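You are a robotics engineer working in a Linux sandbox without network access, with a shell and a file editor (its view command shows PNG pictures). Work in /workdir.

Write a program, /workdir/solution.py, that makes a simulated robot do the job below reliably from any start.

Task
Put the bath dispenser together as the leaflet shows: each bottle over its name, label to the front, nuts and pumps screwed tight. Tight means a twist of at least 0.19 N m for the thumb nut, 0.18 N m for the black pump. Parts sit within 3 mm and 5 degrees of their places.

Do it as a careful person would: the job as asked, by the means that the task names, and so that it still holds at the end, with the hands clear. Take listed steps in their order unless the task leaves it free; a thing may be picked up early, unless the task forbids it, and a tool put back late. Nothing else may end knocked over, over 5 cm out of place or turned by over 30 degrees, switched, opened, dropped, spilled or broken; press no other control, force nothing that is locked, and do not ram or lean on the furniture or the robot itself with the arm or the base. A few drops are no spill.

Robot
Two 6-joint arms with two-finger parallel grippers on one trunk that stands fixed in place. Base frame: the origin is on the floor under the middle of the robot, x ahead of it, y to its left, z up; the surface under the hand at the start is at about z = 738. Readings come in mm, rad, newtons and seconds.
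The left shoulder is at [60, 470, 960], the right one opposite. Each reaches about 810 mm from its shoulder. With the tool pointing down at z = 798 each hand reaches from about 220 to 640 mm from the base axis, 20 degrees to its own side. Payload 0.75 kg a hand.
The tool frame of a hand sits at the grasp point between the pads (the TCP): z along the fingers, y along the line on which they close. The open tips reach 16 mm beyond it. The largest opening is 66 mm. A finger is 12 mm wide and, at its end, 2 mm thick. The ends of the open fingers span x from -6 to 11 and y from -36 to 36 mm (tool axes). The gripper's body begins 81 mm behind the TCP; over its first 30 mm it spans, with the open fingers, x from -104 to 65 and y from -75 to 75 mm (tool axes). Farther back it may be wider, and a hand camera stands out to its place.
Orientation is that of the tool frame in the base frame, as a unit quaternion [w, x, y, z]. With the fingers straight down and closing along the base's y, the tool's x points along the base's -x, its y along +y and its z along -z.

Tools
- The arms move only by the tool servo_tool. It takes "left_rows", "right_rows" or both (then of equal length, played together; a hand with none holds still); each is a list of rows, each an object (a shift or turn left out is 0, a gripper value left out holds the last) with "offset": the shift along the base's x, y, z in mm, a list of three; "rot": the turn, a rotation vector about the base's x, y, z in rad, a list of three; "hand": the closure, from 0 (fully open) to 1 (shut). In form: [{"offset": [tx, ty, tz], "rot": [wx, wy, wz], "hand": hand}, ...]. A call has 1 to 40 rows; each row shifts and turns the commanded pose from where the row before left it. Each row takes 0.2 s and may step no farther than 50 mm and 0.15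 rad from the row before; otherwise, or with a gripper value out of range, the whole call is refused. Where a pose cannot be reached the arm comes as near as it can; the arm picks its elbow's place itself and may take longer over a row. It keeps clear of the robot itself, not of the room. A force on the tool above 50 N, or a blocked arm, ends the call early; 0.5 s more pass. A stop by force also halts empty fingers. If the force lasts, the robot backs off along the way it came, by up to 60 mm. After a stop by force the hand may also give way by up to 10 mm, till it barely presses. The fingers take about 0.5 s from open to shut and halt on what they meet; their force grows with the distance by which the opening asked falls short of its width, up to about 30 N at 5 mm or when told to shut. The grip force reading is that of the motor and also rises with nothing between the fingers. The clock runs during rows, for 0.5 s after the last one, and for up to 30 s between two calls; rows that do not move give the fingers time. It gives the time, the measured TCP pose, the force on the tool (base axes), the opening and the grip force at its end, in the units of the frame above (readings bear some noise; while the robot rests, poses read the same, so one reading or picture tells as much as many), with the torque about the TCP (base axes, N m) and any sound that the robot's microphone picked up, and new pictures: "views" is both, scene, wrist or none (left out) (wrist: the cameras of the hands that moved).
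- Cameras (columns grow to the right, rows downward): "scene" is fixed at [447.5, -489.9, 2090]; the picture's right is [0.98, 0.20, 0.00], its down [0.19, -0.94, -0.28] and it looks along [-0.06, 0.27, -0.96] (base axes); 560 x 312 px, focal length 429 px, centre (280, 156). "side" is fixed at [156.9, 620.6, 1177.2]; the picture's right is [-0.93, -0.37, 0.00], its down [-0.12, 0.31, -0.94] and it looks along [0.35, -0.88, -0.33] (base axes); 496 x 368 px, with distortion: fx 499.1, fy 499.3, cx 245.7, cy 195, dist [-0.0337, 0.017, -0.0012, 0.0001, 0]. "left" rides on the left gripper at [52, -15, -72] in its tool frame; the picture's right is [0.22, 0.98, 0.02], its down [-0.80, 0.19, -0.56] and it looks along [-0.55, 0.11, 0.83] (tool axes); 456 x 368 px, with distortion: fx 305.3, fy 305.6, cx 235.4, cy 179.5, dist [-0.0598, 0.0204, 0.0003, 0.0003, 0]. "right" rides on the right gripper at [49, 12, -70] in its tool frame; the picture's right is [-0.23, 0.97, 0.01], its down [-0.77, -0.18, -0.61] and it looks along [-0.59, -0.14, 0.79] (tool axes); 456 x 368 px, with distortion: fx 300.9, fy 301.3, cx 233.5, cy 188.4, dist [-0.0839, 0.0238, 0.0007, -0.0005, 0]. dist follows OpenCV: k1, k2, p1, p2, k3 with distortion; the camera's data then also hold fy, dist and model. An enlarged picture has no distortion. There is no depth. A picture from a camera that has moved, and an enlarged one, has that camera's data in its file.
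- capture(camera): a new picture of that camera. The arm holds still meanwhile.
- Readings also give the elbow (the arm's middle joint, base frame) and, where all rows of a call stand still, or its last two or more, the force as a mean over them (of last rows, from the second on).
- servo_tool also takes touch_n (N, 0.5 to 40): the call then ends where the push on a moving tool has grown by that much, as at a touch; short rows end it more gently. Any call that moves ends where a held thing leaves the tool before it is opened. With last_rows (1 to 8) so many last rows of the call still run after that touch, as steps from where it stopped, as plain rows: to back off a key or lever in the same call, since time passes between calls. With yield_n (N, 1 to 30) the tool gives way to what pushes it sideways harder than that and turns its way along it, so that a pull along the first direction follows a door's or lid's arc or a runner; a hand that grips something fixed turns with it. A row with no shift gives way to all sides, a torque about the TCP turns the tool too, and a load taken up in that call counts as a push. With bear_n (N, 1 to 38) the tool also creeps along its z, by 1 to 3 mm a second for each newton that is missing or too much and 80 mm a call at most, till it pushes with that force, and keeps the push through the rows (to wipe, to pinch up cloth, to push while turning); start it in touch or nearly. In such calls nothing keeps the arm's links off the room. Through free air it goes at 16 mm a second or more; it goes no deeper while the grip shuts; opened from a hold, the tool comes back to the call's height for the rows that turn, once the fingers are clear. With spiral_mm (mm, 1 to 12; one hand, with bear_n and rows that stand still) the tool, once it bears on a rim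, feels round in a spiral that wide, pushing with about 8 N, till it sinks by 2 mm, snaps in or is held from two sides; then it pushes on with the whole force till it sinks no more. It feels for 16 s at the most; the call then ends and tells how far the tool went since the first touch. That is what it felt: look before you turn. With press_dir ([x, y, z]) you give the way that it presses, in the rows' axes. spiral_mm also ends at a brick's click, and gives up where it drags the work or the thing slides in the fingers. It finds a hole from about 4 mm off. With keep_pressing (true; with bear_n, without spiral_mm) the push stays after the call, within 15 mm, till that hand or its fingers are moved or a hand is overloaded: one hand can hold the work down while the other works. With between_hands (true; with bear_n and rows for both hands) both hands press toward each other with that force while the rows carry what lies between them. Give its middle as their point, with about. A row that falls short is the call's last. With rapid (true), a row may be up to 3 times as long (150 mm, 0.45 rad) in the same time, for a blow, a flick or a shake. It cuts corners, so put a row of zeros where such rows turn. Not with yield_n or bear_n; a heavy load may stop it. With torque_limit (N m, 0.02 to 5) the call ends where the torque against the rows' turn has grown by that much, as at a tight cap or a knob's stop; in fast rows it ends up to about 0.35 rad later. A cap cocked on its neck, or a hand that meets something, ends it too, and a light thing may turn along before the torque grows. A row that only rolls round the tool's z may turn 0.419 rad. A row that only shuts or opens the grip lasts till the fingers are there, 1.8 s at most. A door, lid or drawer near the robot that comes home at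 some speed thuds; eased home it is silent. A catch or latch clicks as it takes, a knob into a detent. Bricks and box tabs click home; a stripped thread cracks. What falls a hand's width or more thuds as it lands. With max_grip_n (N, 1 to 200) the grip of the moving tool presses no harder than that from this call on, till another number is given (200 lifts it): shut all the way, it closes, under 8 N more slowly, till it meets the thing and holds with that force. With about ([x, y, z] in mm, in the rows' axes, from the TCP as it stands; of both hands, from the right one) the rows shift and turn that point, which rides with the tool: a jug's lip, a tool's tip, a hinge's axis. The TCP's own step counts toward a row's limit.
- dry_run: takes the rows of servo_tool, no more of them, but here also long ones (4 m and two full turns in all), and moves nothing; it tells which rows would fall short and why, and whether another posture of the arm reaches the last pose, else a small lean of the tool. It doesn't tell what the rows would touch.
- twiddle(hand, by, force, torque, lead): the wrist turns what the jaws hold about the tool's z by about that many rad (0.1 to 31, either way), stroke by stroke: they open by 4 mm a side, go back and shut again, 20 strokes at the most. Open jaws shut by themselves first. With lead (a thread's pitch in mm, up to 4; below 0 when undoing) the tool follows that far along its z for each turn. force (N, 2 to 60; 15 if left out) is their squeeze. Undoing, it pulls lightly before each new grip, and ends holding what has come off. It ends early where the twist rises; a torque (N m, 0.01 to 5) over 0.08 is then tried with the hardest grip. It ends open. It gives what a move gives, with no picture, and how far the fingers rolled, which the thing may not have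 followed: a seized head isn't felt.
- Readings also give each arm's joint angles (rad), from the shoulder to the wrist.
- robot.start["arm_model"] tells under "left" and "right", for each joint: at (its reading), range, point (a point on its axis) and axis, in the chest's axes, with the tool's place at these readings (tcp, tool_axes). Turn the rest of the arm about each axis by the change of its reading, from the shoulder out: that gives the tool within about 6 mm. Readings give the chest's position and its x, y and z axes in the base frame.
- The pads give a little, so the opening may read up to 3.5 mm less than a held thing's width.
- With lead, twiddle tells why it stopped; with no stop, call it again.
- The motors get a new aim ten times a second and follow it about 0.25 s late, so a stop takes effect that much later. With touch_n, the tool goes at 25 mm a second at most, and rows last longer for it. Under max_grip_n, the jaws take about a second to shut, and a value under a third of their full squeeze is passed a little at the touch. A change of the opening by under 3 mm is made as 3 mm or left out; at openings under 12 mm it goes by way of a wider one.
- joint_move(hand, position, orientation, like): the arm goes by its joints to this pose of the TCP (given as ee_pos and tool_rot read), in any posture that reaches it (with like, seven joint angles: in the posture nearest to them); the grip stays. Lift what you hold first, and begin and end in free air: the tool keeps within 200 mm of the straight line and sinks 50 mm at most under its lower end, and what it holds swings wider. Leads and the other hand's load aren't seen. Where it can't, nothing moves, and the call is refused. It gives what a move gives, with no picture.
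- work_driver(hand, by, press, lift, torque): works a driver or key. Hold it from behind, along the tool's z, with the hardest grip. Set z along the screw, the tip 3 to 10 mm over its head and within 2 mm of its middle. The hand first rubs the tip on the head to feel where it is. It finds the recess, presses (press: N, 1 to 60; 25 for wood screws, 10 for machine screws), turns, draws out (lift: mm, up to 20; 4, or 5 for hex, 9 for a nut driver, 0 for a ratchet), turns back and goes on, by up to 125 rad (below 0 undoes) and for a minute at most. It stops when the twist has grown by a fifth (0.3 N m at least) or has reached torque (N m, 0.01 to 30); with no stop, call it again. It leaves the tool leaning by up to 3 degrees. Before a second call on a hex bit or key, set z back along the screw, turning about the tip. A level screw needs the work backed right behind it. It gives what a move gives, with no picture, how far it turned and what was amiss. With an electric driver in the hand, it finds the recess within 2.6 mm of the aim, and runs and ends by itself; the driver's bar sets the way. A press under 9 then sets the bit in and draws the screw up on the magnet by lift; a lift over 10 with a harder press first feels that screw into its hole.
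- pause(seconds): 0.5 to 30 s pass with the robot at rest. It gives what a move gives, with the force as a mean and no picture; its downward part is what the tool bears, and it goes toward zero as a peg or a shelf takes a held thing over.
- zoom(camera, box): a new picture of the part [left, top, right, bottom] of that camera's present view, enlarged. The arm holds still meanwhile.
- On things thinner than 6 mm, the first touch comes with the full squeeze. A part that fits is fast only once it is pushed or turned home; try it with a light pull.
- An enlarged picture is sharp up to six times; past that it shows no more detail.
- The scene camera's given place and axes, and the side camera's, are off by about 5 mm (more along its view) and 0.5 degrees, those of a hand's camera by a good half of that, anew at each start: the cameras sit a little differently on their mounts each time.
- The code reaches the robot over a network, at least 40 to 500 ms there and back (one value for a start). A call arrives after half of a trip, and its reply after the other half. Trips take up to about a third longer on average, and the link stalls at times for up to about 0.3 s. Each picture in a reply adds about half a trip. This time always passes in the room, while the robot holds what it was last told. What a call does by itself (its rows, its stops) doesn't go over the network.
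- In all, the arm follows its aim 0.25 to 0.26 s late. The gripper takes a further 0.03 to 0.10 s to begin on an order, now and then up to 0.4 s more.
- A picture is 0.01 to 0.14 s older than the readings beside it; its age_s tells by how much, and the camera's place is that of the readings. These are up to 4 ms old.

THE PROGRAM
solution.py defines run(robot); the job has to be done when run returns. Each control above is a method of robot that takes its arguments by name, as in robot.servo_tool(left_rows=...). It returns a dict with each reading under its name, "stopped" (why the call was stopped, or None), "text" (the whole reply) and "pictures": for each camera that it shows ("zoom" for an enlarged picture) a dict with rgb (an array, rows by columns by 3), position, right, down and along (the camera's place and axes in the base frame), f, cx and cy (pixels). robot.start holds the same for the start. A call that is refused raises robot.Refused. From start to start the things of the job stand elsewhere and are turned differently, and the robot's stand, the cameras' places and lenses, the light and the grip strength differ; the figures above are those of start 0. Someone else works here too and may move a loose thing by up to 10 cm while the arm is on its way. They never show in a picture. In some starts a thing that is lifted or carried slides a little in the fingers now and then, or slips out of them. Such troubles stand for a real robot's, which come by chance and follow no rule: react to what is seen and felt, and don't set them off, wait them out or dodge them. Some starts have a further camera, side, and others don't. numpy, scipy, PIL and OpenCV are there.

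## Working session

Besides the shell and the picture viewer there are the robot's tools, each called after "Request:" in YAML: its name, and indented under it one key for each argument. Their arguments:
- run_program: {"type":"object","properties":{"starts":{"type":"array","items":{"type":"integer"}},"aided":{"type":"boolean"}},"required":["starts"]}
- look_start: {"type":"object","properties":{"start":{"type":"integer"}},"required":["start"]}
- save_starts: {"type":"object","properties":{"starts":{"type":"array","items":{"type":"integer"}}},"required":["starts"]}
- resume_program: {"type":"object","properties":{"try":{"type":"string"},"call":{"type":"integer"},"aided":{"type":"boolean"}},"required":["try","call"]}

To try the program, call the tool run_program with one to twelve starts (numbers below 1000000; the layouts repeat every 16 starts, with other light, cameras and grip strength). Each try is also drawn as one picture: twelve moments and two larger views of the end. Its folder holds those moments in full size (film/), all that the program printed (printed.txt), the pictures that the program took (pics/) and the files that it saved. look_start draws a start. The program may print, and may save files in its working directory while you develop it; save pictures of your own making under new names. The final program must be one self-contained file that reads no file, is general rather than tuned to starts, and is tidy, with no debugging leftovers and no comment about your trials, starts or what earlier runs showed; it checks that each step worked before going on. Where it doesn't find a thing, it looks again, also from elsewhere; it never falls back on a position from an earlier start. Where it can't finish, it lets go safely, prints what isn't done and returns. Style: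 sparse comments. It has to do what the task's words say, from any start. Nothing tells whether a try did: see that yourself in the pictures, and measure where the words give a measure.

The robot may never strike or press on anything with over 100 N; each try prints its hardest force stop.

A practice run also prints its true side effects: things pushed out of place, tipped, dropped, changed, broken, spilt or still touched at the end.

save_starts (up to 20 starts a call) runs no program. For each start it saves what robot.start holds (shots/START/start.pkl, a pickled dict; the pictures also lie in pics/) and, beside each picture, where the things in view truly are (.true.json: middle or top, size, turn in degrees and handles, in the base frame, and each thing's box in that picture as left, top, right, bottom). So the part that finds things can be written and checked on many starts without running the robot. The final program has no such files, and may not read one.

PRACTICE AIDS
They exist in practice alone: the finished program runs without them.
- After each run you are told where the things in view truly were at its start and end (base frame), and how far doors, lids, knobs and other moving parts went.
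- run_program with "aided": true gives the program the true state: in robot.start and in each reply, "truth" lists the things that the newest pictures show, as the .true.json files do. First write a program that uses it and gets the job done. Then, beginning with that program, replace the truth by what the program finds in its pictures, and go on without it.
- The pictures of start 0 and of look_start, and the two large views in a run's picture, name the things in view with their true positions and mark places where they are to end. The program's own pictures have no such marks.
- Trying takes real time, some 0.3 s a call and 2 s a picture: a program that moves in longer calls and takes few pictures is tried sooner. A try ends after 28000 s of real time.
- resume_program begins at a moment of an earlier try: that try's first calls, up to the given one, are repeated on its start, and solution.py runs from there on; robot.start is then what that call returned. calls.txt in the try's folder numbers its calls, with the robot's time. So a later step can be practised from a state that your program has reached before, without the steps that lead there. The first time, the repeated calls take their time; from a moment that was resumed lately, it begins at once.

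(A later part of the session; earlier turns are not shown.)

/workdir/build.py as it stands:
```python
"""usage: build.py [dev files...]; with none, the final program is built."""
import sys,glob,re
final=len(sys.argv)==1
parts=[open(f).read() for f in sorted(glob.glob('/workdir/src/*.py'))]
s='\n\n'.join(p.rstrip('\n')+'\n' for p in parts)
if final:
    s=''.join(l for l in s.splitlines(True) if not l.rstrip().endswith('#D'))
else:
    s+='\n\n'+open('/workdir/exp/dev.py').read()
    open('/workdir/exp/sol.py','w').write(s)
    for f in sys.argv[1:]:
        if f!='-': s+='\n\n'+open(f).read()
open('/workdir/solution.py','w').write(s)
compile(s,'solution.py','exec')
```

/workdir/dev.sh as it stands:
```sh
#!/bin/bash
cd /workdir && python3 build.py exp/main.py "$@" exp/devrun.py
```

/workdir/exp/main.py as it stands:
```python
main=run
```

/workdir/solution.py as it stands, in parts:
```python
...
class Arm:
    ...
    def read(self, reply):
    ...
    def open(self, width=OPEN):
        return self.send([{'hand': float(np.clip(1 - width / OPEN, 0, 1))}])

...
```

```bash
cd /workdir && cat src/a_geom.py src/b_camera.py
```

```text
"""Assembles the bath dispenser: bottles, locking plate, thumb nuts, pumps.

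Lengths are in mm and angles in rad; poses are 4x4 matrices in the base frame.
"""
import collections
import contextlib
import copy
import functools
import heapq
import itertools

import cv2
import numpy as np
from scipy.spatial.transform import Rotation

X, Y, Z = np.eye(3)
PI = np.pi


class Failed(Exception):
    """A step did not work."""


class Blocked(Failed):
    """The hand could not sink."""


# ---------------------------------------------------------------- geometry

def norm(v):
    return np.linalg.norm(v, axis=-1)


def unit(v):
    return v / np.maximum(norm(v), 1e-9)[..., None]


def wrap(angle, period=2 * PI):
    return (angle + period / 2) % period - period / 2


def heading(v):
    return np.arctan2(v[1], v[0])


def level(angle):
    return np.stack([np.cos(angle), np.sin(angle), np.zeros_like(angle)], -1)


def rot(vector):
    return cv2.Rodrigues(np.asarray(vector, float))[0]


def rotvec(R):
    return Rotation.from_matrix(R[:3, :3]).as_rotvec()


def pose(p=(0, 0, 0), R=np.eye(3)):
    T = np.eye(4)
    T[:3, :3], T[:3, 3] = R, p
    return T


def inv(T):
    return pose(-T[:3, :3].T @ T[:3, 3], T[:3, :3].T)


def apply(T, points):
    return np.asarray(points, float) @ T[:3, :3].T + T[:3, 3]


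def shifted(T, by):
    return pose(T[:3, 3] + by, T[:3, :3])


def turned(T, vector, about):
    R = rot(vector)
    return pose(about - R @ about, R) @ T


def aligning(a, b):
    """Rotation vector that takes direction a to direction b."""
    axis = np.cross(a, b)
    return unit(axis) * np.arctan2(norm(axis), a @ b)


def yaw_of(T):
    return heading(T[:3, 0])


def twist_of(T):
    """The share of a turn that is about the vertical."""
    return np.arctan2(T[1, 0] - T[0, 1], T[0, 0] + T[1, 1])


def tilt_of(T):
    return np.arccos(np.clip(T[2, 2], -1, 1))


def tool_axes(yaw, lean=0.0, side=0.0):
    """Fingers down, then leaned so that they point along yaw; side leans them across it."""
    return rot(Z * yaw) @ rot(-Y * lean) @ rot(X * side) @ np.diag([-1.0, 1, -1])


# ---------------------------------------------------------------- kinematics

SHOULDER, UPPER_ARM = np.array([60, 470, 960.0]), np.array([59.55, 0, 300])
FOREARM, HAND = 300.0, 199.8
BEND = np.arctan2(UPPER_ARM[0], UPPER_ARM[2])
FLANGE = np.array([[0, 0, 1], [0, 1, 0], [-1, 0, 0.0]])
Q_MIN = np.array([-2.0, -1.2, 0.42, -2.0, 0.2, -2.98])
Q_MAX = np.array([2.0, 1.17, 2.75, 2.0, 2.12, 2.98])


def chain(q):
    """Tool pose, elbow and wrist relative to the shoulder."""
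    waist = rot(Z * q[0])
    elbow = waist @ rot(Y * q[1]) @ UPPER_ARM
    R = waist @ rot(Y * (q[1] + q[2] - PI / 2))
    wrist = elbow + R[:, 0] * FOREARM
    R = R @ rot(X * q[3]) @ rot(Y * q[4]) @ rot(X * q[5])
    return pose(wrist + R[:, 0] * HAND, R @ FLANGE), elbow, wrist


def unchain(T):
    """Joint angles for a tool pose relative to the shoulder; too far gives a straight arm."""
    wrist = T[:3, 3] - T[:3, 2] * HAND
    upper = norm(UPPER_ARM)
    fold = np.arccos(np.clip((wrist @ wrist - upper ** 2 - FOREARM ** 2) / (2 * upper * FOREARM), -1, 1))
    lift = (np.arctan2(norm(wrist[:2]), wrist[2]) - BEND
            - np.arctan2(FOREARM * np.sin(fold), upper + FOREARM * np.cos(fold)))
    M = (rot(Z * heading(wrist)) @ rot(Y * (lift + fold + BEND - PI / 2))).T @ T[:3, :3] @ FLANGE.T
    return np.array([heading(wrist), lift, fold + BEND, np.arctan2(M[1, 0], -M[2, 0]),
                     np.arccos(np.clip(M[0, 0], -1, 1)), np.arctan2(M[0, 1], M[0, 2])])


def within_limits(q, margin=0.0):
    return bool(np.all(q > Q_MIN + margin) and np.all(q < Q_MAX - margin))


class Kinematics:
    """Maps motor readings to true poses. The errors: joint zeros, base tilt and shift, sag, camera mount."""
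    SPREAD = np.r_[0.03, 0.01, 0.015, 0.05, 0.03, 0.03, 0.008, 0.008, 1.5, 1.5, 1.5, 0.003, 0.003,
                   3, 3, 3, 0.005, 0.005, 0.005]
    LENS = np.array([50.0, 0, -70])

    def __init__(self, shoulder, errors=np.zeros(19)):
        e = errors * self.SPREAD
        self.shoulder, self.errors, self.zeros, self.sag = shoulder, errors, e[:6], e[11:13]
        self.base = turned(pose(shoulder + e[8:11]), np.r_[e[6:8], 0], shoulder - 127 * Z)
        self.mount = turned(pose(e[13:16]), e[16:19], self.LENS)

    def bent(self, q):
        pitch = q[1] + q[2] + q[4] * np.cos(q[3])
        return self.zeros + [0, self.sag[0] * np.sin(q[1] + BEND), 0, 0, self.sag[1] * np.sin(pitch), 0]

    def tool(self, q):
        return self.base @ chain(q + self.bent(q))[0]

    def joints(self, T):
        q = unchain(inv(self.base) @ T)
        return q - self.bent(q - self.zeros)

    def as_read(self, q):
        return shifted(chain(q)[0], self.shoulder)

    def camera(self, q, given):
        return self.tool(q) @ self.mount @ inv(self.as_read(q)) @ given
# ---------------------------------------------------------------- pictures

def blur(image, sigma):
    return cv2.GaussianBlur(image, (0, 0), sigma)


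def sample(image, uv):
    uv = uv.astype(np.float32)
    return cv2.remap(image, uv[..., 0], uv[..., 1], cv2.INTER_LINEAR)


class View:
    """An undistorted picture; T is the best known pose of its camera."""

    def __init__(self, data, arm=None):
        u, _, vt = np.linalg.svd(np.array([data['right'], data['down'], data['along']]).T)
        self.given = self.T = pose(data['position'], u @ vt)
        self.rgb, self.f = np.asarray(data['rgb']), data['f']
        self.centre = np.array([data['cx'], data['cy']]) - 0.5
        self.valid = np.pad(np.ones(np.array(self.rgb.shape[:2]) - 4, np.uint8), 2)
        self.name, self.q = (arm.name, arm.q) if arm else ('scene', None)

    @property
    def eye(self):
        return self.T[:3, 3]

    def depth(self, points):
        return (points - self.eye) @ self.T[:3, 2]

    def pixels(self, points):
        c = (points - self.eye) @ self.T[:3, :3]
        return self.centre + self.f * c[..., :2] / np.maximum(c[..., 2:], 1.0)

    def shows(self, points):
        uv = self.pixels(np.asarray(points, float)).reshape(1, -1, 2)
        return sample(self.valid, uv)[0] > 0 if uv.size else np.zeros(0, bool)

    def hull(self, points):
        return cv2.convexHull(self.pixels(points).round().astype(np.int32))

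    def cover(self, points):
        cv2.fillConvexPoly(self.valid, self.hull(points), 0)

    def cover_balls(self, balls):
        balls = balls[self.depth(balls[:, :3]) > 20]
        for (u, v), r in zip(self.pixels(balls[:, :3]), (balls[:, 3] + 8) * self.f / self.depth(balls[:, :3])):
            cv2.circle(self.valid, (int(u), int(v)), int(r), 0, -1)

    def box_around(self, points, margin):
        size = np.array(self.valid.shape[::-1], float)
        uv, pad = self.pixels(points), margin * self.f / np.maximum(self.depth(points), 60)[:, None]
        low, high = np.clip((uv - pad).min(0), 0, size), np.clip((uv + pad).max(0), 0, size)
        part = size * np.clip(((high - low) / size).max(), 1 / 6, 1)
        corner = np.clip((low + high - part) / 2, 0, size - part)
        return np.r_[corner, np.minimum(corner + part, size)]

    def smooth(self, sigma, window=np.s_[:]):
        return blur(16 * np.sqrt(self.rgb[window].astype(np.float32) + 8), max(sigma, 0.7))

    def smooth_at(self, uv, sigma):
        last = np.array(self.valid.shape[::-1]) - 1
        (u, v), (U, V) = np.clip([uv.min((0, 1)) - 3 * sigma - 3, uv.max((0, 1)) + 3 * sigma + 3], 0, last).astype(int)
        return sample(self.smooth(sigma, np.s_[v:V + 1, u:U + 1]), uv - (u, v))

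    def colours(self, points):
        return sample(self.rgb, self.pixels(points)[None])[0].astype(float)

    def flattened(self, image, corner, shape, z, step=1.0):
        """The image as seen on the level plane z (rows along y), and where it is valid."""
        K = np.array([[self.f, 0, self.centre[0]], [0, self.f, self.centre[1]], [0, 0, 1]])
        H = K @ self.T[:3, :3].T @ np.c_[X * step, Y * step, np.r_[corner, z] - self.eye]
        flat, valid = [cv2.warpPerspective(a, H, tuple(shape), flags=cv2.INTER_LINEAR | cv2.WARP_INVERSE_MAP)
                       for a in (image, self.valid.astype(np.float32))]
        ahead = H[2, 0] * np.arange(shape[0]) + H[2, 1] * np.arange(shape[1])[:, None] + H[2, 2] > 0
        return flat, (valid > 0.99) & ahead


def changed(before, after, also):
    """The later view, valid only round what differs from the earlier one and round some sets of points."""
    differs = 0
    for a, b in zip(cv2.split(before.rgb), cv2.split(after.rgb)):
        gain = np.log((blur(b.astype(np.float32), 1.5) + 12) / (blur(a.astype(np.float32), 1.5) + 12))
        differs += (gain - np.median(gain[after.valid > 0])) ** 2
    marks = cv2.erode((differs > 0.01) * before.valid * after.valid, np.ones((3, 3)))
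    for points in also:
        cv2.fillConvexPoly(marks, after.hull(points), 1)
    view = copy.copy(after)
    view.valid = cv2.dilate(marks, np.ones((25, 25))) * after.valid
    return view


def stitched(tiles):
    """One large view from enlarged pictures of the same camera."""
    f = tiles[0].f
    spans = np.array([(c - t.centre) * f / t.f for t in tiles for c in (0, np.array(t.valid.shape[::-1]))])
    centre, size = -spans.min(0), tuple(np.ptp(spans, axis=0).astype(int))
    total, count = np.zeros(size[::-1] + (3,), np.float32), np.zeros(size[::-1], np.float32)
    for t in tiles:
        M = np.c_[np.eye(2) * f / t.f, centre - t.centre * f / t.f]
        inside = cv2.warpAffine(t.valid.astype(np.float32), M, size) > 0.99
        total += cv2.warpAffine(t.rgb, M, size, flags=cv2.INTER_CUBIC) * inside[..., None]
        count += inside
    whole = tiles[0]
    whole.rgb = (total / np.maximum(count, 1)[..., None]).round().astype(np.uint8)
    whole.centre, whole.valid = centre, (count > 0).astype(np.uint8)
    return whole


# ---------------------------------------------------------------- calibration on the veins of the table top

AREA_CORNER, AREA_SIZE = np.array([170, -680]), np.array([740, 1300])


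def veins(view, corner, shape, z):
    grey = view.rgb.astype(np.float32).mean(2)
    flat, valid = view.flattened(grey, corner, shape, z)
    if valid.any():
        valid &= blur(flat, 1) > 0.45 * np.percentile(flat[valid], 70)
    valid = cv2.erode(valid.astype(np.uint8), np.ones((5, 5))).astype(np.float32)
    flat = np.log(flat + 8) * valid
    fine, coarse = [blur(flat, s) / (blur(valid, s) + 1e-6) for s in (1, 4)]
    band = (fine - coarse) * valid
    return band / np.sqrt(blur(band * band, 4) + 1e-4), valid


def match_patches(image, chart, usable, half, reach, step):
    """Rows of (place in the image, place in the chart)."""
    cover = cv2.boxFilter(usable, -1, (2 * half + 1,) * 2)
    rim, pairs = half + reach, []
    for y in range(rim, image.shape[0] - rim - 1, step):
        for x in range(rim, image.shape[1] - rim - 1, step):
            if cover[y, x] < 0.8:
                continue
            score = cv2.matchTemplate(chart[y - rim:y + rim + 1, x - rim:x + rim + 1],
                                      image[y - half:y + half + 1, x - half:x + half + 1], cv2.TM_CCORR_NORMED)
            _, best, _, (i, j) = cv2.minMaxLoc(score)
            if best < 0.4 or not (0 < i < 2 * reach and 0 < j < 2 * reach):
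                continue
            s = score[j - 1:j + 2, i - 1:i + 2]
            mixed = (s[0, 2] + s[2, 0] - s[0, 0] - s[2, 2]) / 4
            curve = np.array([[2 * best - s[1, 0] - s[1, 2], mixed], [mixed, 2 * best - s[0, 1] - s[2, 1]]])
            if np.linalg.det(curve) > 1e-6:
                d = np.linalg.solve(curve, [(s[1, 2] - s[1, 0]) / 2, (s[2, 1] - s[0, 1]) / 2])
                if np.abs(d).max() < 1.2:
                    pairs.append([x, y, x + i - reach + d[0], y + j - reach + d[1]])
    return np.array(pairs).reshape(-1, 4)


class Calibration:
    """Fits the arms' errors, the scene camera's pose and the table's height to matched veins."""
    SCENE_SPREAD = np.r_[5, 5, 7, 0.008, 0.008, 0.008, 10]
    SLACK = np.r_[0.3, 0.3, 0.3, 0.001, 0.001, 0.001]
    ROUGH_TABLE = 740.0

    def __init__(self, overview, arms):
        self.arms, self.given, self.x, self.sights = arms, overview.given, np.zeros(7), []
        self.chart, self.charted = veins(overview, AREA_CORNER, AREA_SIZE, self.ROUGH_TABLE)
        self.scene, self.table = self.unpack(self.x)

    def unpack(self, x):
        e = x * self.SCENE_SPREAD
        return pose(self.given[:3, 3] + e[:3], rot(e[3:6]) @ self.given[:3, :3]), self.ROUGH_TABLE + e[6]

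    def on_table(self, spots, x):
        scene, table = self.unpack(x)
        rays = apply(inv(self.given), spots) @ scene[:3, :3].T
        return scene[:3, 3] + rays * (table - scene[2, 3]) / rays[:, 2:]

    def add(self, view):
        """Matches a hand picture to the chart; tells whether that worked."""
        believed = view.T
        low = np.clip(view.eye[:2] - 420 - AREA_CORNER, 0, AREA_SIZE - 200).astype(int)
        high = np.minimum(low + 840, AREA_SIZE)
        window = np.s_[low[1]:high[1], low[0]:high[0]]
        sight = None
        for half, reach, step, tolerance in (20, 55, 18, 2.5), (14, 6, 14, 1.0), (12, 3, 10, 0.7):
            image, valid = veins(view, AREA_CORNER + low, high - low, self.ROUGH_TABLE)
            pairs = match_patches(image, self.chart[window], valid * self.charted[window], half, reach, step)
            sight = None
            if len(pairs) < 12:
                break
            good = cv2.findHomography(pairs[:, :2], pairs[:, 2:], cv2.RANSAC, tolerance, maxIters=20000)[1]
            pairs = pairs[good[:, 0] > 0]
            if len(pairs) < 12:
                break
            seen, spots = [np.c_[p + AREA_CORNER + low, np.full(len(p), self.ROUGH_TABLE)]
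                           for p in (pairs[:, :2], pairs[:, 2:])]
            back = inv(view.T)
            seen = apply(back, seen)
            r, t = cv2.solvePnPRefineLM(spots, seen[:, :2] / seen[:, 2:], np.eye(3), None,
                                        rotvec(back).reshape(3, 1), back[:3, 3:].copy())
            view.T = inv(pose(t[:, 0], rot(r[:, 0])))
            sight = dict(name=view.name, q=view.q, given=view.given, seen=seen, spots=spots, slack=np.zeros(6))
        near = norm(view.eye - believed[:3, 3]) < 70 and norm(rotvec(inv(view.T) @ believed)) < 0.25
        view.T = believed
        if sight is None or len(sight['spots']) < 60 or not near:
            return False
        self.sights.append(sight)
        return True

    def linearise(self, sight, variants, robust):
        """Weighted misfit of one picture and its slopes by the shared and by its own unknowns."""
        cameras = [k.camera(sight['q'], sight['given']) for k in variants]
        moves = np.array([inv(cameras[0]) @ c for c in cameras[1:]])
        by_arm = np.c_[moves[:, :3, 3], Rotation.from_matrix(moves[:, :3, :3]).as_rotvec()].T / 1e-3
        seen = sight['seen']

        def misfit(x, move):
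            c = apply(inv(cameras[0] @ pose(move[:3], rot(move[3:]))), self.on_table(sight['spots'], x))
            return (c[:, :2] / c[:, 2:] * seen[:, 2:] - seen[:, :2]).ravel()

        slack = sight['slack'] * self.SLACK
        r = misfit(self.x, slack)
        by_scene = np.array([misfit(self.x + e, slack) - r for e in np.eye(7) * 1e-3]).T / 1e-3
        by_move = np.array([misfit(self.x, slack + e) - r for e in np.eye(6) * 1e-5]).T / 1e-5
        w = (1 / np.sqrt(0.36 + 2.25 * robust * r * r))[:, None]
        return r * w[:, 0], np.c_[by_scene, by_move @ by_arm] * w, by_move * self.SLACK * w

    def solve(self, rounds=6):
        n = len(Kinematics.SPREAD)
        index = {name: np.r_[:7, 7 + i * n:7 + (i + 1) * n] for i, name in enumerate(self.arms)}
        x = np.concatenate([self.x] + [arm.kin.errors for arm in self.arms.values()])
        for left in range(rounds, 0, -1):
            variants = {name: [Kinematics(arm.kin.shoulder, arm.kin.errors + e) for e in np.eye(n + 1, n, -1) * 1e-3]
                        for name, arm in self.arms.items()}
            H, b, own = np.eye(len(x)), -x, []
            for sight in self.sights:
                i = index[sight['name']]
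                r, shared, mine = self.linearise(sight, variants[sight['name']], left < 4)
                C = np.linalg.inv(mine.T @ mine + np.eye(6) / max(1, sight['slack'] @ sight['slack'] / 9))
                B, g = shared.T @ mine, -mine.T @ r - sight['slack'] / max(1, sight['slack'] @ sight['slack'] / 9)
                H[np.ix_(i, i)] += shared.T @ shared - B @ C @ B.T
                b[i] -= shared.T @ r + B @ C @ g
                own.append((sight, i, C, B, g))
            step = np.linalg.solve(H, b)
            x = x + step
            for sight, i, C, B, g in own:
                sight['slack'] += C @ (g - B.T @ step[i])
            self.x = x[:7]
            for name, arm in self.arms.items():
                arm.kin = Kinematics(arm.kin.shoulder, x[index[name][7:]])
        self.scene, self.table = self.unpack(self.x)
```

```bash
cd /workdir && cat src/c_shapes.py src/d_vision.py src/e_find.py
```

```text
# ---------------------------------------------------------------- shapes

class Shape:
    """Upright blocks and cylinders: their edges, to be seen, and their planes, to hide and to hit things."""
    SIDES = 12

    def __init__(self, spacing=2.5):
        self.spacing = spacing
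        self.lines, self.marks = np.zeros((0, 4, 3)), np.zeros((0, 2))
        self.planes = np.zeros((0, self.SIDES + 2, 4))

    def edge(self, points, along, face, other, sharp, rounding):
        self.lines = np.r_[self.lines, np.stack(np.broadcast_arrays(points, along, face, other), 1)]
        self.marks = np.r_[self.marks, np.tile([sharp and not rounding, rounding], (len(points), 1))]

    def spaced(self, a, b):
        n = max(1, int(round(norm(b - a) / self.spacing)))
        return a + (np.arange(n)[:, None] + 0.5) / n * (b - a)

    def solid(self, at, reach, low, high):
        normals = np.r_[level(np.arange(self.SIDES) * 2 * PI / self.SIDES), [Z, -Z]]
        offsets = normals @ at + np.r_[reach(normals[:-2]), high, -low]
        self.planes = np.r_[self.planes, np.c_[normals, -offsets][None]]

    def block(self, length, width, low, high, at=(0, 0), rounding=0.0, hollow=False):
        at, half = np.r_[at, 0], np.array([length / 2, width / 2, 0])
        inner = half - rounding * (X + Y)
        for out in X, Y, -X, -Y:
            along = np.cross(Z, out)
            a, b = at + (out - along) * inner, at + (out + along) * inner
            self.edge(self.spaced(a, b) + (high - rounding) * Z, along, Z, Z if hollow else out, True, rounding)
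            if not hollow:
                self.edge(self.spaced(a, b) + (low + rounding) * Z, along, -Z, out, True, rounding)
                self.edge(b + self.spaced((low + rounding) * Z, (high - rounding) * Z), Z, out, along, True, rounding)
        if not hollow:
            self.solid(at, lambda n: np.abs(n) @ inner + 0.7 * rounding, low + 0.3 * rounding, high - 0.3 * rounding)
        return self

    def cylinder(self, radius, low, high, at=(0, 0), rounding=0.0, hollow=False, points=12):
        at, n = np.r_[at, 0], max(points, int(2 * PI * radius / self.spacing))
        out = level(np.arange(n) * 2 * PI / n)
        self.edge(at + out * (radius - rounding) + (high - rounding) * Z, np.cross(Z, out),
                  Z, Z if hollow else out, True, rounding)
        if not hollow:
            self.edge(at + out * radius + low * Z, np.cross(Z, out), -Z, out, True, 0)
            for way in Z, -Z:
                self.edge(at + self.spaced(low * Z, (high - rounding) * Z), way, 0 * Z, 0 * Z, False, radius)
            self.solid(at, lambda n: np.full(len(n), 0.965 * radius - 0.2 * rounding), low, high - 0.3 * rounding)
        return self

    def sticker(self, width, low, high, y):
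        corners = np.array([[-width / 2, y, low], [width / 2, y, low], [width / 2, y, high], [-width / 2, y, high]])
        for a, b in zip(corners, np.roll(corners, 1, 0)):
            self.edge(self.spaced(a, b), unit(b - a), -Y, -Y, True, 0)
        return self

    def outline(self, eye):
        """Points of the edges that face the eye, and their directions."""
        points, along, face, other = self.lines.transpose(1, 0, 2)
        ray = eye - points
        a, b = (face * ray).sum(1) > 0, (other * ray).sum(1) >= 0
        use = (a != b) | (a & (self.marks[:, 0] > 0))
        out = unit(np.cross(along[use], ray[use]))
        out *= np.where((out * (face + other)[use]).sum(1) < 0, -1, 1)[:, None]
        return points[use] + out * self.marks[use, 1:], along[use]

    def hides(self, points, eye, margin):
        start = self.planes[..., :3] @ points.T + self.planes[..., 3:] - margin
        slope = self.planes[..., :3] @ (eye - points).T + 1e-9
        t = -start / slope
        return (np.where(slope < 0, t, 0).max(1) < np.where(slope > 0, t, 1).min(1)).any(0)

    def distance(self, points):
        return (self.planes[..., :3] @ points.T + self.planes[..., 3:]).max(1).min(0)


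# Proportions of the parts, which all share one scale. Fronts face local -y; a pump's spout points along local x.
PITCH, STUD_X = 72.0, 122.3
SLAB_TOP, FLOOR, POST_TOP, STUD_TOP = 40.0, 14.8, 121.0, 136.0
BODY_TOP, NECK_TOP = 105.3, 133.3
REST_TOP = 12.0
NUT_SET, PUMP_SET, PUMP_HOME = 131.5, 122.7, 117.3
PLATE_THICK, NUT_TOP, BLOCK_TOP, COLLAR_TOP, PUMP_TOP, TUBE = 5.0, 16.0, 105.0, 19.0, 41.5, 88.5
LABEL_LINES = (85, 1.6, 0.45), (75, 0.8, 0.5), (65, 1.8, 1.0), (42.5, 1.3, 0.3)  # height, size, darkness


def make_shapes():
    stand, plate = Shape().block(280, 90, 0, SLAB_TOP), Shape().block(276.5, 44, 0, PLATE_THICK)
    for x in -PITCH, 0, PITCH:
        stand.block(52.4, 52.4, FLOOR, SLAB_TOP, (x, 0), hollow=True)
        plate.cylinder(13.5, 0, PLATE_THICK, (x, 0), hollow=True)
    for x in -STUD_X, STUD_X:
        stand.cylinder(7, SLAB_TOP, POST_TOP, (x, 0)).cylinder(2.9, POST_TOP, STUD_TOP, (x, 0), rounding=0.8)
        plate.cylinder(4, 0, PLATE_THICK, (x, 0), hollow=True)
    return dict(
        stand=stand, plate=plate, block=Shape().block(230, 70, 0, BLOCK_TOP),
        rest=Shape(1.5).block(11, 56, -12, 0, (-51.5, 0)).block(11, 56, -12, 0, (51.5, 0)).block(92, 17, -12, -6),
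        bottle=Shape(2).block(50, 50, -0.5, BODY_TOP, rounding=6).cylinder(11.6, BODY_TOP, NECK_TOP)
        .cylinder(7.4, 0, NECK_TOP, hollow=True).sticker(40.4, 35.5, 96.5, -25.3),
        nut=Shape(1.2).cylinder(12.7, 4.5, NUT_TOP).cylinder(7, 0, 4.5).cylinder(3.3, 0, NUT_TOP, hollow=True),
        pump=Shape(1.5).cylinder(16.1, 0, COLLAR_TOP, rounding=2.6).cylinder(13.4, 27.3, PUMP_TOP, rounding=3)
        .block(22, 7, 31, 38, (21, 0), rounding=3.4).cylinder(2.15, -TUBE, 0, points=36),
        spout=Shape().block(16, 7, 28, 40, (25, 0)))


SHAPES = make_shapes()
WEIGHTS, HEAVIEST = dict(bottle=5.1, plate=2.65), 8.0  # N, on the safe side


class Thing:
    def __init__(self, kind, T, scale=1.0):
        self.kind, self.shape, self.T, self.scale = kind, SHAPES[kind], T, scale
        self.weight, self.signs, self.hue, self.noted = WEIGHTS.get(kind, 0) * scale ** 3, np.zeros(4), None, T

    def at(self, T):
        moved = copy.copy(self)
        moved.T = T
        return moved

    @property
    def place(self):
        return self.T[:3, 3]

    def local(self, points):
        return (points - self.place) @ self.T[:3, :3] / self.scale

    def point(self, local):
        return apply(self.T, np.asarray(local, float) * self.scale)

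    def outline(self, eye):
        points, along = self.shape.outline(self.local(eye))
        return self.point(points), along @ self.T[:3, :3].T

    def hides(self, points, eye, margin=-0.3):
        return self.shape.hides(self.local(points), self.local(eye), margin)

    def distance(self, points):
        return self.shape.distance(self.local(points)) * self.scale

    def surface(self):
        lines, rounding = self.shape.lines[::3], self.shape.marks[::3, 1:]
        return self.point(lines[:, 0] + unit(lines[:, 2] + lines[:, 3]) * rounding)

    def core(self):
        """Points on and in the thing, leaving out a pump's tube."""
        points = self.surface()
        points = points[self.local(points)[:, 2] > -1]
        return np.r_[points, (points + points.mean(0)) / 2]

    def middle(self):
        return self.core().mean(0)

    def resting(self, R, z):
        """The thing turned as R, with its middle at x = y = 0 and its lowest point at z."""
        thing = self.at(pose(R=R))
        return self.at(pose(np.r_[-thing.middle()[:2], z - thing.surface()[:, 2].min()], R))
# ---------------------------------------------------------------- fitting shapes to pictures

STANDING = np.array([8, 8, 0.15, 0.0005, 0.0005, 0.15, 0])
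UNTURNED = np.array([8, 8, 0.15, 0.0005, 0.0005, 0.008, 0])
LOOSE = np.array([8, 8, 8, 0.15, 0.15, 0.15, 0])
IN_HAND = np.array([1.5, 0.3, 1.0, 0.01, 0.05, 0.005, 0])
SLIPPED = np.array([6, 0.5, 4, 0.015, 0.12, 0.01, 0])
WIDE = 5, 4, 3, 2, 1.4, 1, 0.6
RISING, GROWING = np.eye(7)[2] * 3, np.eye(7)[6] * 0.02


def seen_edges(view, thing, others):
    points, along = thing.outline(view.eye)
    keep = view.shows(points)
    for other in [thing] + others:
        if keep.any():
            keep[keep] = ~other.hides(points[keep], view.eye, -0.3 if other is thing else 0.8)
    return points[keep], along[keep]


def find_edges(view, points, along, reach):
    """For each point: the direction across its edge, how far off the seen edge lies, and a weight."""
    across = unit(np.cross(along, points - view.eye))
    pixel = np.median(view.depth(points)) / view.f
    reach = max(reach, 1.2 * pixel)
    step = max(reach / 8, 0.5 * pixel)
    n = int(2 * reach / step) + 3
    offsets = np.arange(-n, n + 1) * step
    grid = (points[:, None, None] + along[:, None, None] * np.linspace(-1.2, 1.2, 5)[:, None, None]
            + across[:, None, None] * offsets[:, None])
    profile = view.smooth_at(view.pixels(grid).reshape(len(points), -1, 2), 0.6 * step / pixel).reshape(grid.shape).mean(1)
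    slope = norm(profile[:, 2:] - profile[:, :-2])
    left, middle, right = slope[:, :-2], slope[:, 1:-1], slope[:, 2:]
    worth = np.sqrt(middle) * (middle > left) * (middle >= right) * np.exp(-0.5 * (offsets[2:-2] / reach) ** 2)
    pick = np.arange(len(points)), worth.argmax(1)
    fraction = (right - left)[pick] / np.maximum(2 * (2 * middle - left - right)[pick], 1e-6)
    strength = middle[pick] * (worth[pick] > 0)
    grain = 4 * np.percentile(slope, 30) + 0.5
    return across, offsets[2:-2][pick[1]] + step * np.clip(fraction, -1, 1), strength ** 2 / (strength ** 2 + grain ** 2)


def fit(thing, views, others, spread, pivot=None, reaches=(3, 3, 2, 1.4, 1, 0.6, 0.4), sides=1.0):
    """Moves a thing onto its edges in the views; spread tells how freely it shifts, turns and grows in the pivot's
    frame. Returns the share of the edge points that were found, upright ones weighted by sides, and their number."""
    pivot = pose(thing.place) if pivot is None else pivot
    held, scale, total = inv(pivot) @ thing.T, thing.scale, np.zeros(7)
    prior = np.diag(1 / np.maximum(spread, 1e-6) ** 2)
    for reach in reaches:
        rows = []
        for view in views:
            points, along = seen_edges(view, thing, others)
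            if len(points) > 5:
                across, off, weight = find_edges(view, points, along, reach)
                slopes = np.c_[across @ pivot[:3, :3], np.cross(points - pivot[:3, 3], across) @ pivot[:3, :3],
                               ((points - thing.place) * across).sum(1)]
                rows.append((slopes, off, weight, np.where(np.abs(along @ thing.T[:3, 2]) > 0.5, sides, 1)))
        if not rows:
            return 0.0, 0
        slopes, off, weight, counts = map(np.concatenate, zip(*rows))
        step = np.zeros(7)
        for _ in range(4):
            w = weight / (1 + (2 * (off - slopes @ step) / reach) ** 2) / max(reach, 0.6) ** 2
            step = np.linalg.solve(slopes.T @ (slopes * w[:, None]) + prior, slopes.T @ (w * off) - prior @ total)
        total += step
        thing.T, thing.scale = pivot @ pose(total[:3], rot(total[3:6])) @ held, scale * (1 + total[6])
    return float(np.average(weight * (np.abs(off - slopes @ step) < 0.7), weights=counts)), len(off)
# ---------------------------------------------------------------- finding things

class Finder:
    """Slides the outline of a thing, as seen from above, over the edges of a view."""
    CELL, DIRECTIONS = 2, 12
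    CORNER, CELLS = np.array([200, -590]), np.array([290, 560])

    def __init__(self, view, table):
        self.view, self.channels, self.maps, self.rim = view, cv2.split(view.smooth(0.7)), {}, 0
        x, y, w, h = cv2.boundingRect(view.flattened(view.valid, self.CORNER, self.CELLS, table, self.CELL)[1].astype(np.uint8))
        low = np.maximum((x - 30, y - 30), 0)
        self.corner, self.cells = self.CORNER + self.CELL * low, np.minimum((x + w + 30, y + h + 30), self.CELLS) - low

    def edges(self, z):
        if z not in self.maps:
            size, doubled = self.cells + 2 * self.rim, 0
            for channel in self.channels:
                flat, valid = self.view.flattened(channel, self.corner - self.rim * self.CELL, size * self.CELL, z)
                gx, gy = cv2.Sobel(flat, -1, 1, 0, scale=1 / 8), cv2.Sobel(flat, -1, 0, 1, scale=1 / 8)
                doubled += np.dstack([gx * gx - gy * gy, 2 * gx * gy])
            doubled *= (cv2.erode(valid.astype(np.uint8), np.ones((7, 7))) / (norm(doubled) + 25))[..., None]
            doubled = (blur(doubled, 1.3) - 0.7 * blur(doubled, 5))[::self.CELL, ::self.CELL]
            self.maps[z] = [(doubled @ (100 * level(2 * PI * i / self.DIRECTIONS)[:2])).round().astype(np.int8)
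                            for i in range(self.DIRECTIONS)]
        return self.maps[z]

    def scores(self, thing):
        eye = thing.place + 3000 * Z
        points, along = thing.outline(eye)
        use = np.flatnonzero(~thing.hides(points, eye) & (np.abs(along[:, 2]) < 0.5))
        use = use[::len(use) // 110 + 1]
        cells = (points[use, :2] / self.CELL).round().astype(int) + self.rim
        ways = ((heading(along[use].T) / PI + 0.5) * self.DIRECTIONS).round().astype(int) % self.DIRECTIONS
        total = np.zeros(self.cells[::-1], np.int16)
        for (i, j), way, z in zip(cells, ways, 4 * (points[use, 2] / 4).round()):
            total += self.edges(z)[way][j:j + self.cells[1], i:i + self.cells[0]]
        return total / np.float32(100 * len(use))

    def search(self, variants, count, allowed=None):
        """The best places for any of the variants (things at x = y = 0), as pairs of score and thing."""
        best, which = np.full(self.cells[::-1], -1, np.float32), np.zeros(self.cells[::-1], int)
        self.rim = int(max(norm(variant.surface()[:, :2]).max() for variant in variants) / self.CELL) + 12
        for n, variant in enumerate(variants):
            scores = self.scores(variant)
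            which[scores > best] = n
            best = np.maximum(best, scores)
        self.maps.clear()
        peaks = np.argwhere(best == cv2.dilate(best, np.ones((11, 11))))
        found = []
        for j, i in sorted(peaks, key=lambda peak: -best[tuple(peak)])[:600]:
            variant = variants[which[j, i]]
            thing = variant.at(shifted(variant.T, np.r_[self.corner + self.CELL * np.array([i, j]), 0]))
            if allowed is None or allowed(thing):
                found.append((float(best[j, i]), thing))
            if len(found) == count:
                break
        return found


# In degrees: the range and step of the yaws of a standing thing; the tilts and rolls of a fallen one.
YAWS = dict(stand=(180, 1.5), plate=(180, 1.5), block=(180, 2), bottle=(90, 6), nut=(12, 12), pump=(360, 8))
FALLS = dict(bottle=((0, 20, 45, 70, 90, 110), (0, 45)), plate=((0, 15, 25, 38), (-45, 0, 45)),
             nut=((0, 38, 90, 180), (0,)), pump=((0, 30, 60, 90, 115, 180), range(0, 360, 60)))


def standing(kind, z, scale):
    return [Thing(kind, pose(Z * z, rot(Z * yaw)), scale) for yaw in np.radians(np.arange(0, *YAWS[kind]))]


def fallen(part, z, tilt):
    yaws, axis = np.radians(np.arange(0, 360, YAWS[part.kind][1])), X if part.kind == 'plate' else Z
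    rolled = [part.resting(rot(Y * np.radians(tilt)) @ rot(axis * np.radians(roll)), z) for roll in FALLS[part.kind][1]]
    return [thing.at(pose(R=rot(Z * yaw)) @ thing.T) for thing in rolled for yaw in yaws]


def nearest_views(thing, views, count=5):
    points = thing.surface()
    return sorted(views, key=lambda view: -view.shows(points).mean() / norm(view.eye - thing.place))[:count]


def overlaps(thing, others):
    return any(np.mean(a.distance(b.core()) < (1 if a.kind == 'plate' else -4)) > 0.06
               for other in others for a, b in ((thing, other), (other, thing)))


def candidates(finder, variants, count, others, views, spread, allowed=lambda thing: True):
    """Things fitted to the overview, each with a rating, the best first."""
    rated = []
    for score, thing in finder.search(variants, count, lambda t: allowed(t) and not overlaps(t, others)):
        shares = [fit(thing, [finder.view], others, spread, reaches=(3, 2, 1.4, 1))[0]]
        if views:
            shares.append(fit(thing.at(thing.T), nearest_views(thing, views), others, spread / 10, reaches=(2, 1.4, 1))[0])
        rated.append((score + 2 * np.mean(shares), thing))
    return sorted(rated, key=lambda pair: -pair[0])


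def find_rest(plate, views, others):
    """The rest, of which only the ends stick out under the plate."""
    def support(rest):
        share, count = fit(rest, views, others, STANDING / 2 + GROWING, reaches=(5, 4, 3, 2, 1.4, 1))
        return (share - 0.25) * count

    trials = itertools.product((-4, 4), np.arange(-0.6, 0.61, 0.1), (0.97, 1.07, 1.17))
    return max((Thing('rest', plate.T @ pose(Y * y, rot(Z * yaw)), scale) for y, yaw, scale in trials), key=support)


def find_all(overview, views, table):
    """The stand, the parts and what holds them: from the overview, or else from the hands' pictures."""
    things = []

    def take(count, variants, spread=STANDING, **options):
        wanted = len(things) + count
        for view in [overview] + views:
            for rating, thing in candidates(Finder(view, table), variants, count + 5, things, views, spread, **options):
                trace('candidate', view.name, thing.kind, rating, thing.place)  #D
                if rating > (0.95 if view is overview else 1.15) and not overlaps(thing, things):
                    things.append(thing)
                if len(things) == wanted:
                    return things[-1]
        raise Failed(f'a {variants[0].kind} was not found')

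    stand = take(1, sum([standing('stand', table, k) for k in np.arange(0.88, 1.13, 0.03)], []), STANDING + GROWING)
    fit(stand, [overview] + nearest_views(stand, views, 10), [], STANDING + GROWING, reaches=(2, 1.4, 1, 1))
    k = stand.scale
    take(3, standing('bottle', table, k))
    plate = take(1, standing('plate', table + REST_TOP, k), STANDING + RISING)
    block = take(1, standing('block', table, k))
    take(3, standing('pump', table + BLOCK_TOP * k, k), allowed=lambda t: np.all(np.abs(block.local(t.place)[:2]) < (95, 12)))
    things.append(find_rest(plate, [overview] + nearest_views(plate, views, 2), things))
    take(2, standing('nut', table, k))
    return things


class Tracker:
    """Finds the whole pose of a part that may have fallen, lie or lean anyhow."""

    def __init__(self, part, others, table):
        self.part, self.others, self.table = part, others, table
        self.props, self.random = np.concatenate([other.surface() for other in others]), np.random.default_rng(0)

    def gaps(self, points):
        return np.min([points[:, 2] - self.table] + [other.distance(points) for other in self.others], 0)

    def gap(self, thing):
        """How far the thing floats over all that could bear it, or lies in the table."""
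        points = thing.surface()
        return max(self.table - points[:, 2].min(), self.gaps(points).min(), 0)

    def overhang(self, thing, slack):
        """How far the thing's middle lies outside of the points at which it is borne."""
        points = thing.surface()
        borne = np.r_[points[self.gaps(points) < slack], self.props[thing.distance(self.props) < slack]]
        return -cv2.pointPolygonTest(cv2.convexHull(borne[:, :2].astype(np.float32)), thing.middle()[:2].tolist(), True)

    def discord(self, thing, view):
        """How far the colour at a pose is from the part's own."""
        off = norm(hue_of(thing, view) - self.part.hue) - 0.08 - 0.2 * norm(self.part.hue)
        return np.clip(2 * off, 0, 0.4) * (view.name == 'scene')

    def clash(self, thing):
        """How much of the thing lies in another one, or is another one."""
        points = thing.core()[::3]
        gaps = np.min([other.distance(points) for other in self.others], 0)
        return max(np.mean(gaps < -4) - 0.2, np.mean(gaps < 2) - 0.55, 0)

    def rated(self, T, views):
        thing = self.part.at(T)
        spread = LOOSE if len(views) > 1 else LOOSE * (1, 1, 0.02, 0.3, 0.3, 1, 1)
        share, count = fit(thing, views, self.others, spread, pose(thing.middle()), WIDE)
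        gap, slack = self.gap(thing), 3 if len(views) > 1 else 20
        floating = max(gap - slack, 0) + 3 * np.clip(gap - slack + 1.5, 0, 3) * (thing.kind == 'nut')
        toppling = np.clip(self.overhang(thing, gap + slack) - 4, 0, 60)
        remote = max(norm((np.abs(thing.core()) - SHOULDER)[:, :2]).min() - 705, 0)
        leaning = abs(np.sin(2 * tilt_of(thing.T)))
        doubt = 0.01 * floating + 0.004 * (toppling + remote) + 0.07 * leaning + self.clash(thing) + self.discord(thing, views[0])
        return share * count / (count + 15 * len(views)) - doubt, thing

    def best(self, poses, views):
        return sorted((self.rated(T, views) for T in poses), key=lambda pair: -pair[0])

    def leads(self, view, searched, heights):
        """Groups of poses that fit the searched part of one view at about the same spot, the likeliest first."""
        finder, found = Finder(searched, self.table), []
        for z, tilt in itertools.product(heights, FALLS[self.part.kind][0]):
            found += finder.search(fallen(self.part, self.table + z, tilt), 3,
                                   lambda t: self.discord(t, view) < 0.3 and self.clash(t) < 0.4)
        found = self.best([self.part.T, self.part.noted] + [thing.T for _, thing in found], [view])
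        while found and found[0][0] > 0.2:
            ray, size = unit(found[0][1].middle() - view.eye), np.ptp(self.part.core(), axis=0).max()
            near = [norm(np.cross(thing.middle() - view.eye, ray)) < 0.5 * size for _, thing in found]
            trace('lead', view.name, found[0][0], found[0][1].middle(), np.degrees(tilt_of(found[0][1].T)), sum(near))  #D
            yield [thing for _, thing in itertools.compress(found, near)]
            found = list(itertools.compress(found, np.logical_not(near)))

    def settled(self, lead, views):
        """The best pose and its rating, from guesses along the first view's line of sight and from shaking them."""
        deeper = [shifted(t.T, by * unit(t.middle() - views[0].eye)) for t in lead[:24] for by in (-14, 14)]
        found = self.best([t.T for t in lead] + deeper, views)
        for size in 0.5, 0.3, 0.15, 0.05:
            shaken = [shifted(turned(t.T, self.random.normal(0, size, 3) * 15 / self.radii(t) @ t.T[:3, :3].T, t.middle()),
                              self.random.normal(0, 3, 3)) for _, t in found[:4] * 5]
            found = sorted(found[:4] + self.best(shaken, views), key=lambda pair: -pair[0])
        rating, thing = found[0]
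        for up in Z, -Z:
            if thing.T[:3, 2] @ up > np.cos(1.2 / self.radii(thing).max()):
                thing.T = turned(thing.T, aligning(thing.T[:3, 2], up), thing.middle())
        return rating, thing.T

    @staticmethod
    def radii(thing):
        extent = np.ptp(thing.local(thing.core()), axis=0) / 2
        return np.hypot(np.roll(extent, 1), np.roll(extent, 2))


# ---------------------------------------------------------------- reading labels and name tags

def front_patches(thing, xs, y, zs, views, others):
    """The colours of a grid on a thing's front from each view that shows it, with the view's sharpness."""
    grid = thing.point(np.stack(np.broadcast_arrays(xs, y, zs[:, None]), -1))
    points = grid[::3, ::3].reshape(-1, 3)
    for view in views:
        facing = -unit(view.eye - points.mean(0)) @ thing.T[:3, 1]
        if facing > 0.1 and view.shows(points).all() and not any(t.hides(points, view.eye, 1).any() for t in others):
            yield sample(view.rgb, view.pixels(grid)).astype(float), min(facing * view.f / view.depth(points).mean(), 1)


def label_signs(bottle, views, others):
    """For each quarter turn: the evidence that it brings the label to the bottle's front."""
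    zs, signs = np.arange(39.0, 94), np.zeros(4)
    shading = np.vander((zs - 66) / 28, 3)
    for quarter in range(4):
        face = bottle.at(bottle.T @ pose(R=rot(Z * quarter * PI / 2)))
        for patch, sharpness in front_patches(face, np.arange(-12.0, 13), -25, zs, views, others):
            profile, fits = np.log(patch.mean((1, 2)) + 5), []
            for shift in np.arange(-4.8, 5, 0.6):
                lines = sum(ink * np.exp(-0.5 * (zs - z - shift) ** 2 / (size ** 2 + 0.5 / sharpness ** 2))
                            for z, size, ink in LABEL_LINES)
                terms = np.c_[-lines, shading]
                weights = np.linalg.lstsq(terms, profile, rcond=None)[0]
                fits.append(weights[0] / (np.std(profile - terms @ weights) + 0.008))
            trace('label', quarter, sharpness, max(fits))  #D
            signs[quarter] += max(sharpness - 0.13, 0) * np.clip(max(fits) - 3, -1.5, 2)
    return signs


def hue(colours):
    logs = np.log(np.reshape(colours, (-1, 3)) + 8)
    return np.median(logs - logs.mean(1, keepdims=True), axis=0)


def hue_of(part, view):
    if part.kind != 'bottle':
        return hue(view.colours(np.split(part.core(), 2)[1]))
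    rim = level(np.arange(0, 2 * PI, 0.1))
    rim *= 21 / np.abs(rim).max(1, keepdims=True)
    return hue(view.colours(part.point(np.concatenate([rim + z * Z for z in (99, 102, 105)]))))


def assign(seen, known):
    """For each seen hue the index of the known one that it is; one may be unseen."""
    seen, known = np.array(seen), np.array(known)
    if np.isnan(seen[:, 0]).sum() > 1:
        raise Failed('the name tags cannot be read')
    return min(itertools.permutations(range(len(known))), key=lambda order: np.nansum((seen - known[list(order)]) ** 2))


def tag_hues(stand, x, views, others):
    """The hue of a name tag against the slate, from each view that shows it."""
    patches = front_patches(stand, x + np.arange(-24.0, 25, 2), -45, np.arange(13.0, 38), views, others)
    return [hue(patch[:14]) - hue(patch[20:]) for patch, _ in patches]
```

```bash
cd /workdir && python3 build.py && wc solution.py && (python3 -m pyflakes solution.py 2>&1 | head); grep -n "trace\|#D\|spy\|note(" solution.py; awk 'length>130{print FILENAME": "FNR": "length}' solution.py; python3 - <<'EOF'
import re,ast,collections
s=open('/workdir/solution.py').read(); t=ast.parse(s)
names=[]
for n in ast.walk(t):
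    if isinstance(n,(ast.FunctionDef,ast.ClassDef)): names.append(n.name)
for n in t.body:
    if isinstance(n,ast.Assign):
        for x in ast.walk(n.targets[0]):
            if isinstance(x,ast.Name): names.append(x.id)
    if isinstance(n,ast.Import): names+= [a.asname or a.name for a in n.names]
print([n for n in names if len(re.findall(r'\b'+n+r'\b',s))<2])
EOF
./dev.sh
```

```text
  2256  14064 112668 solution.py
python3.13: No module named pyflakes
['PUMP_HOME']
```

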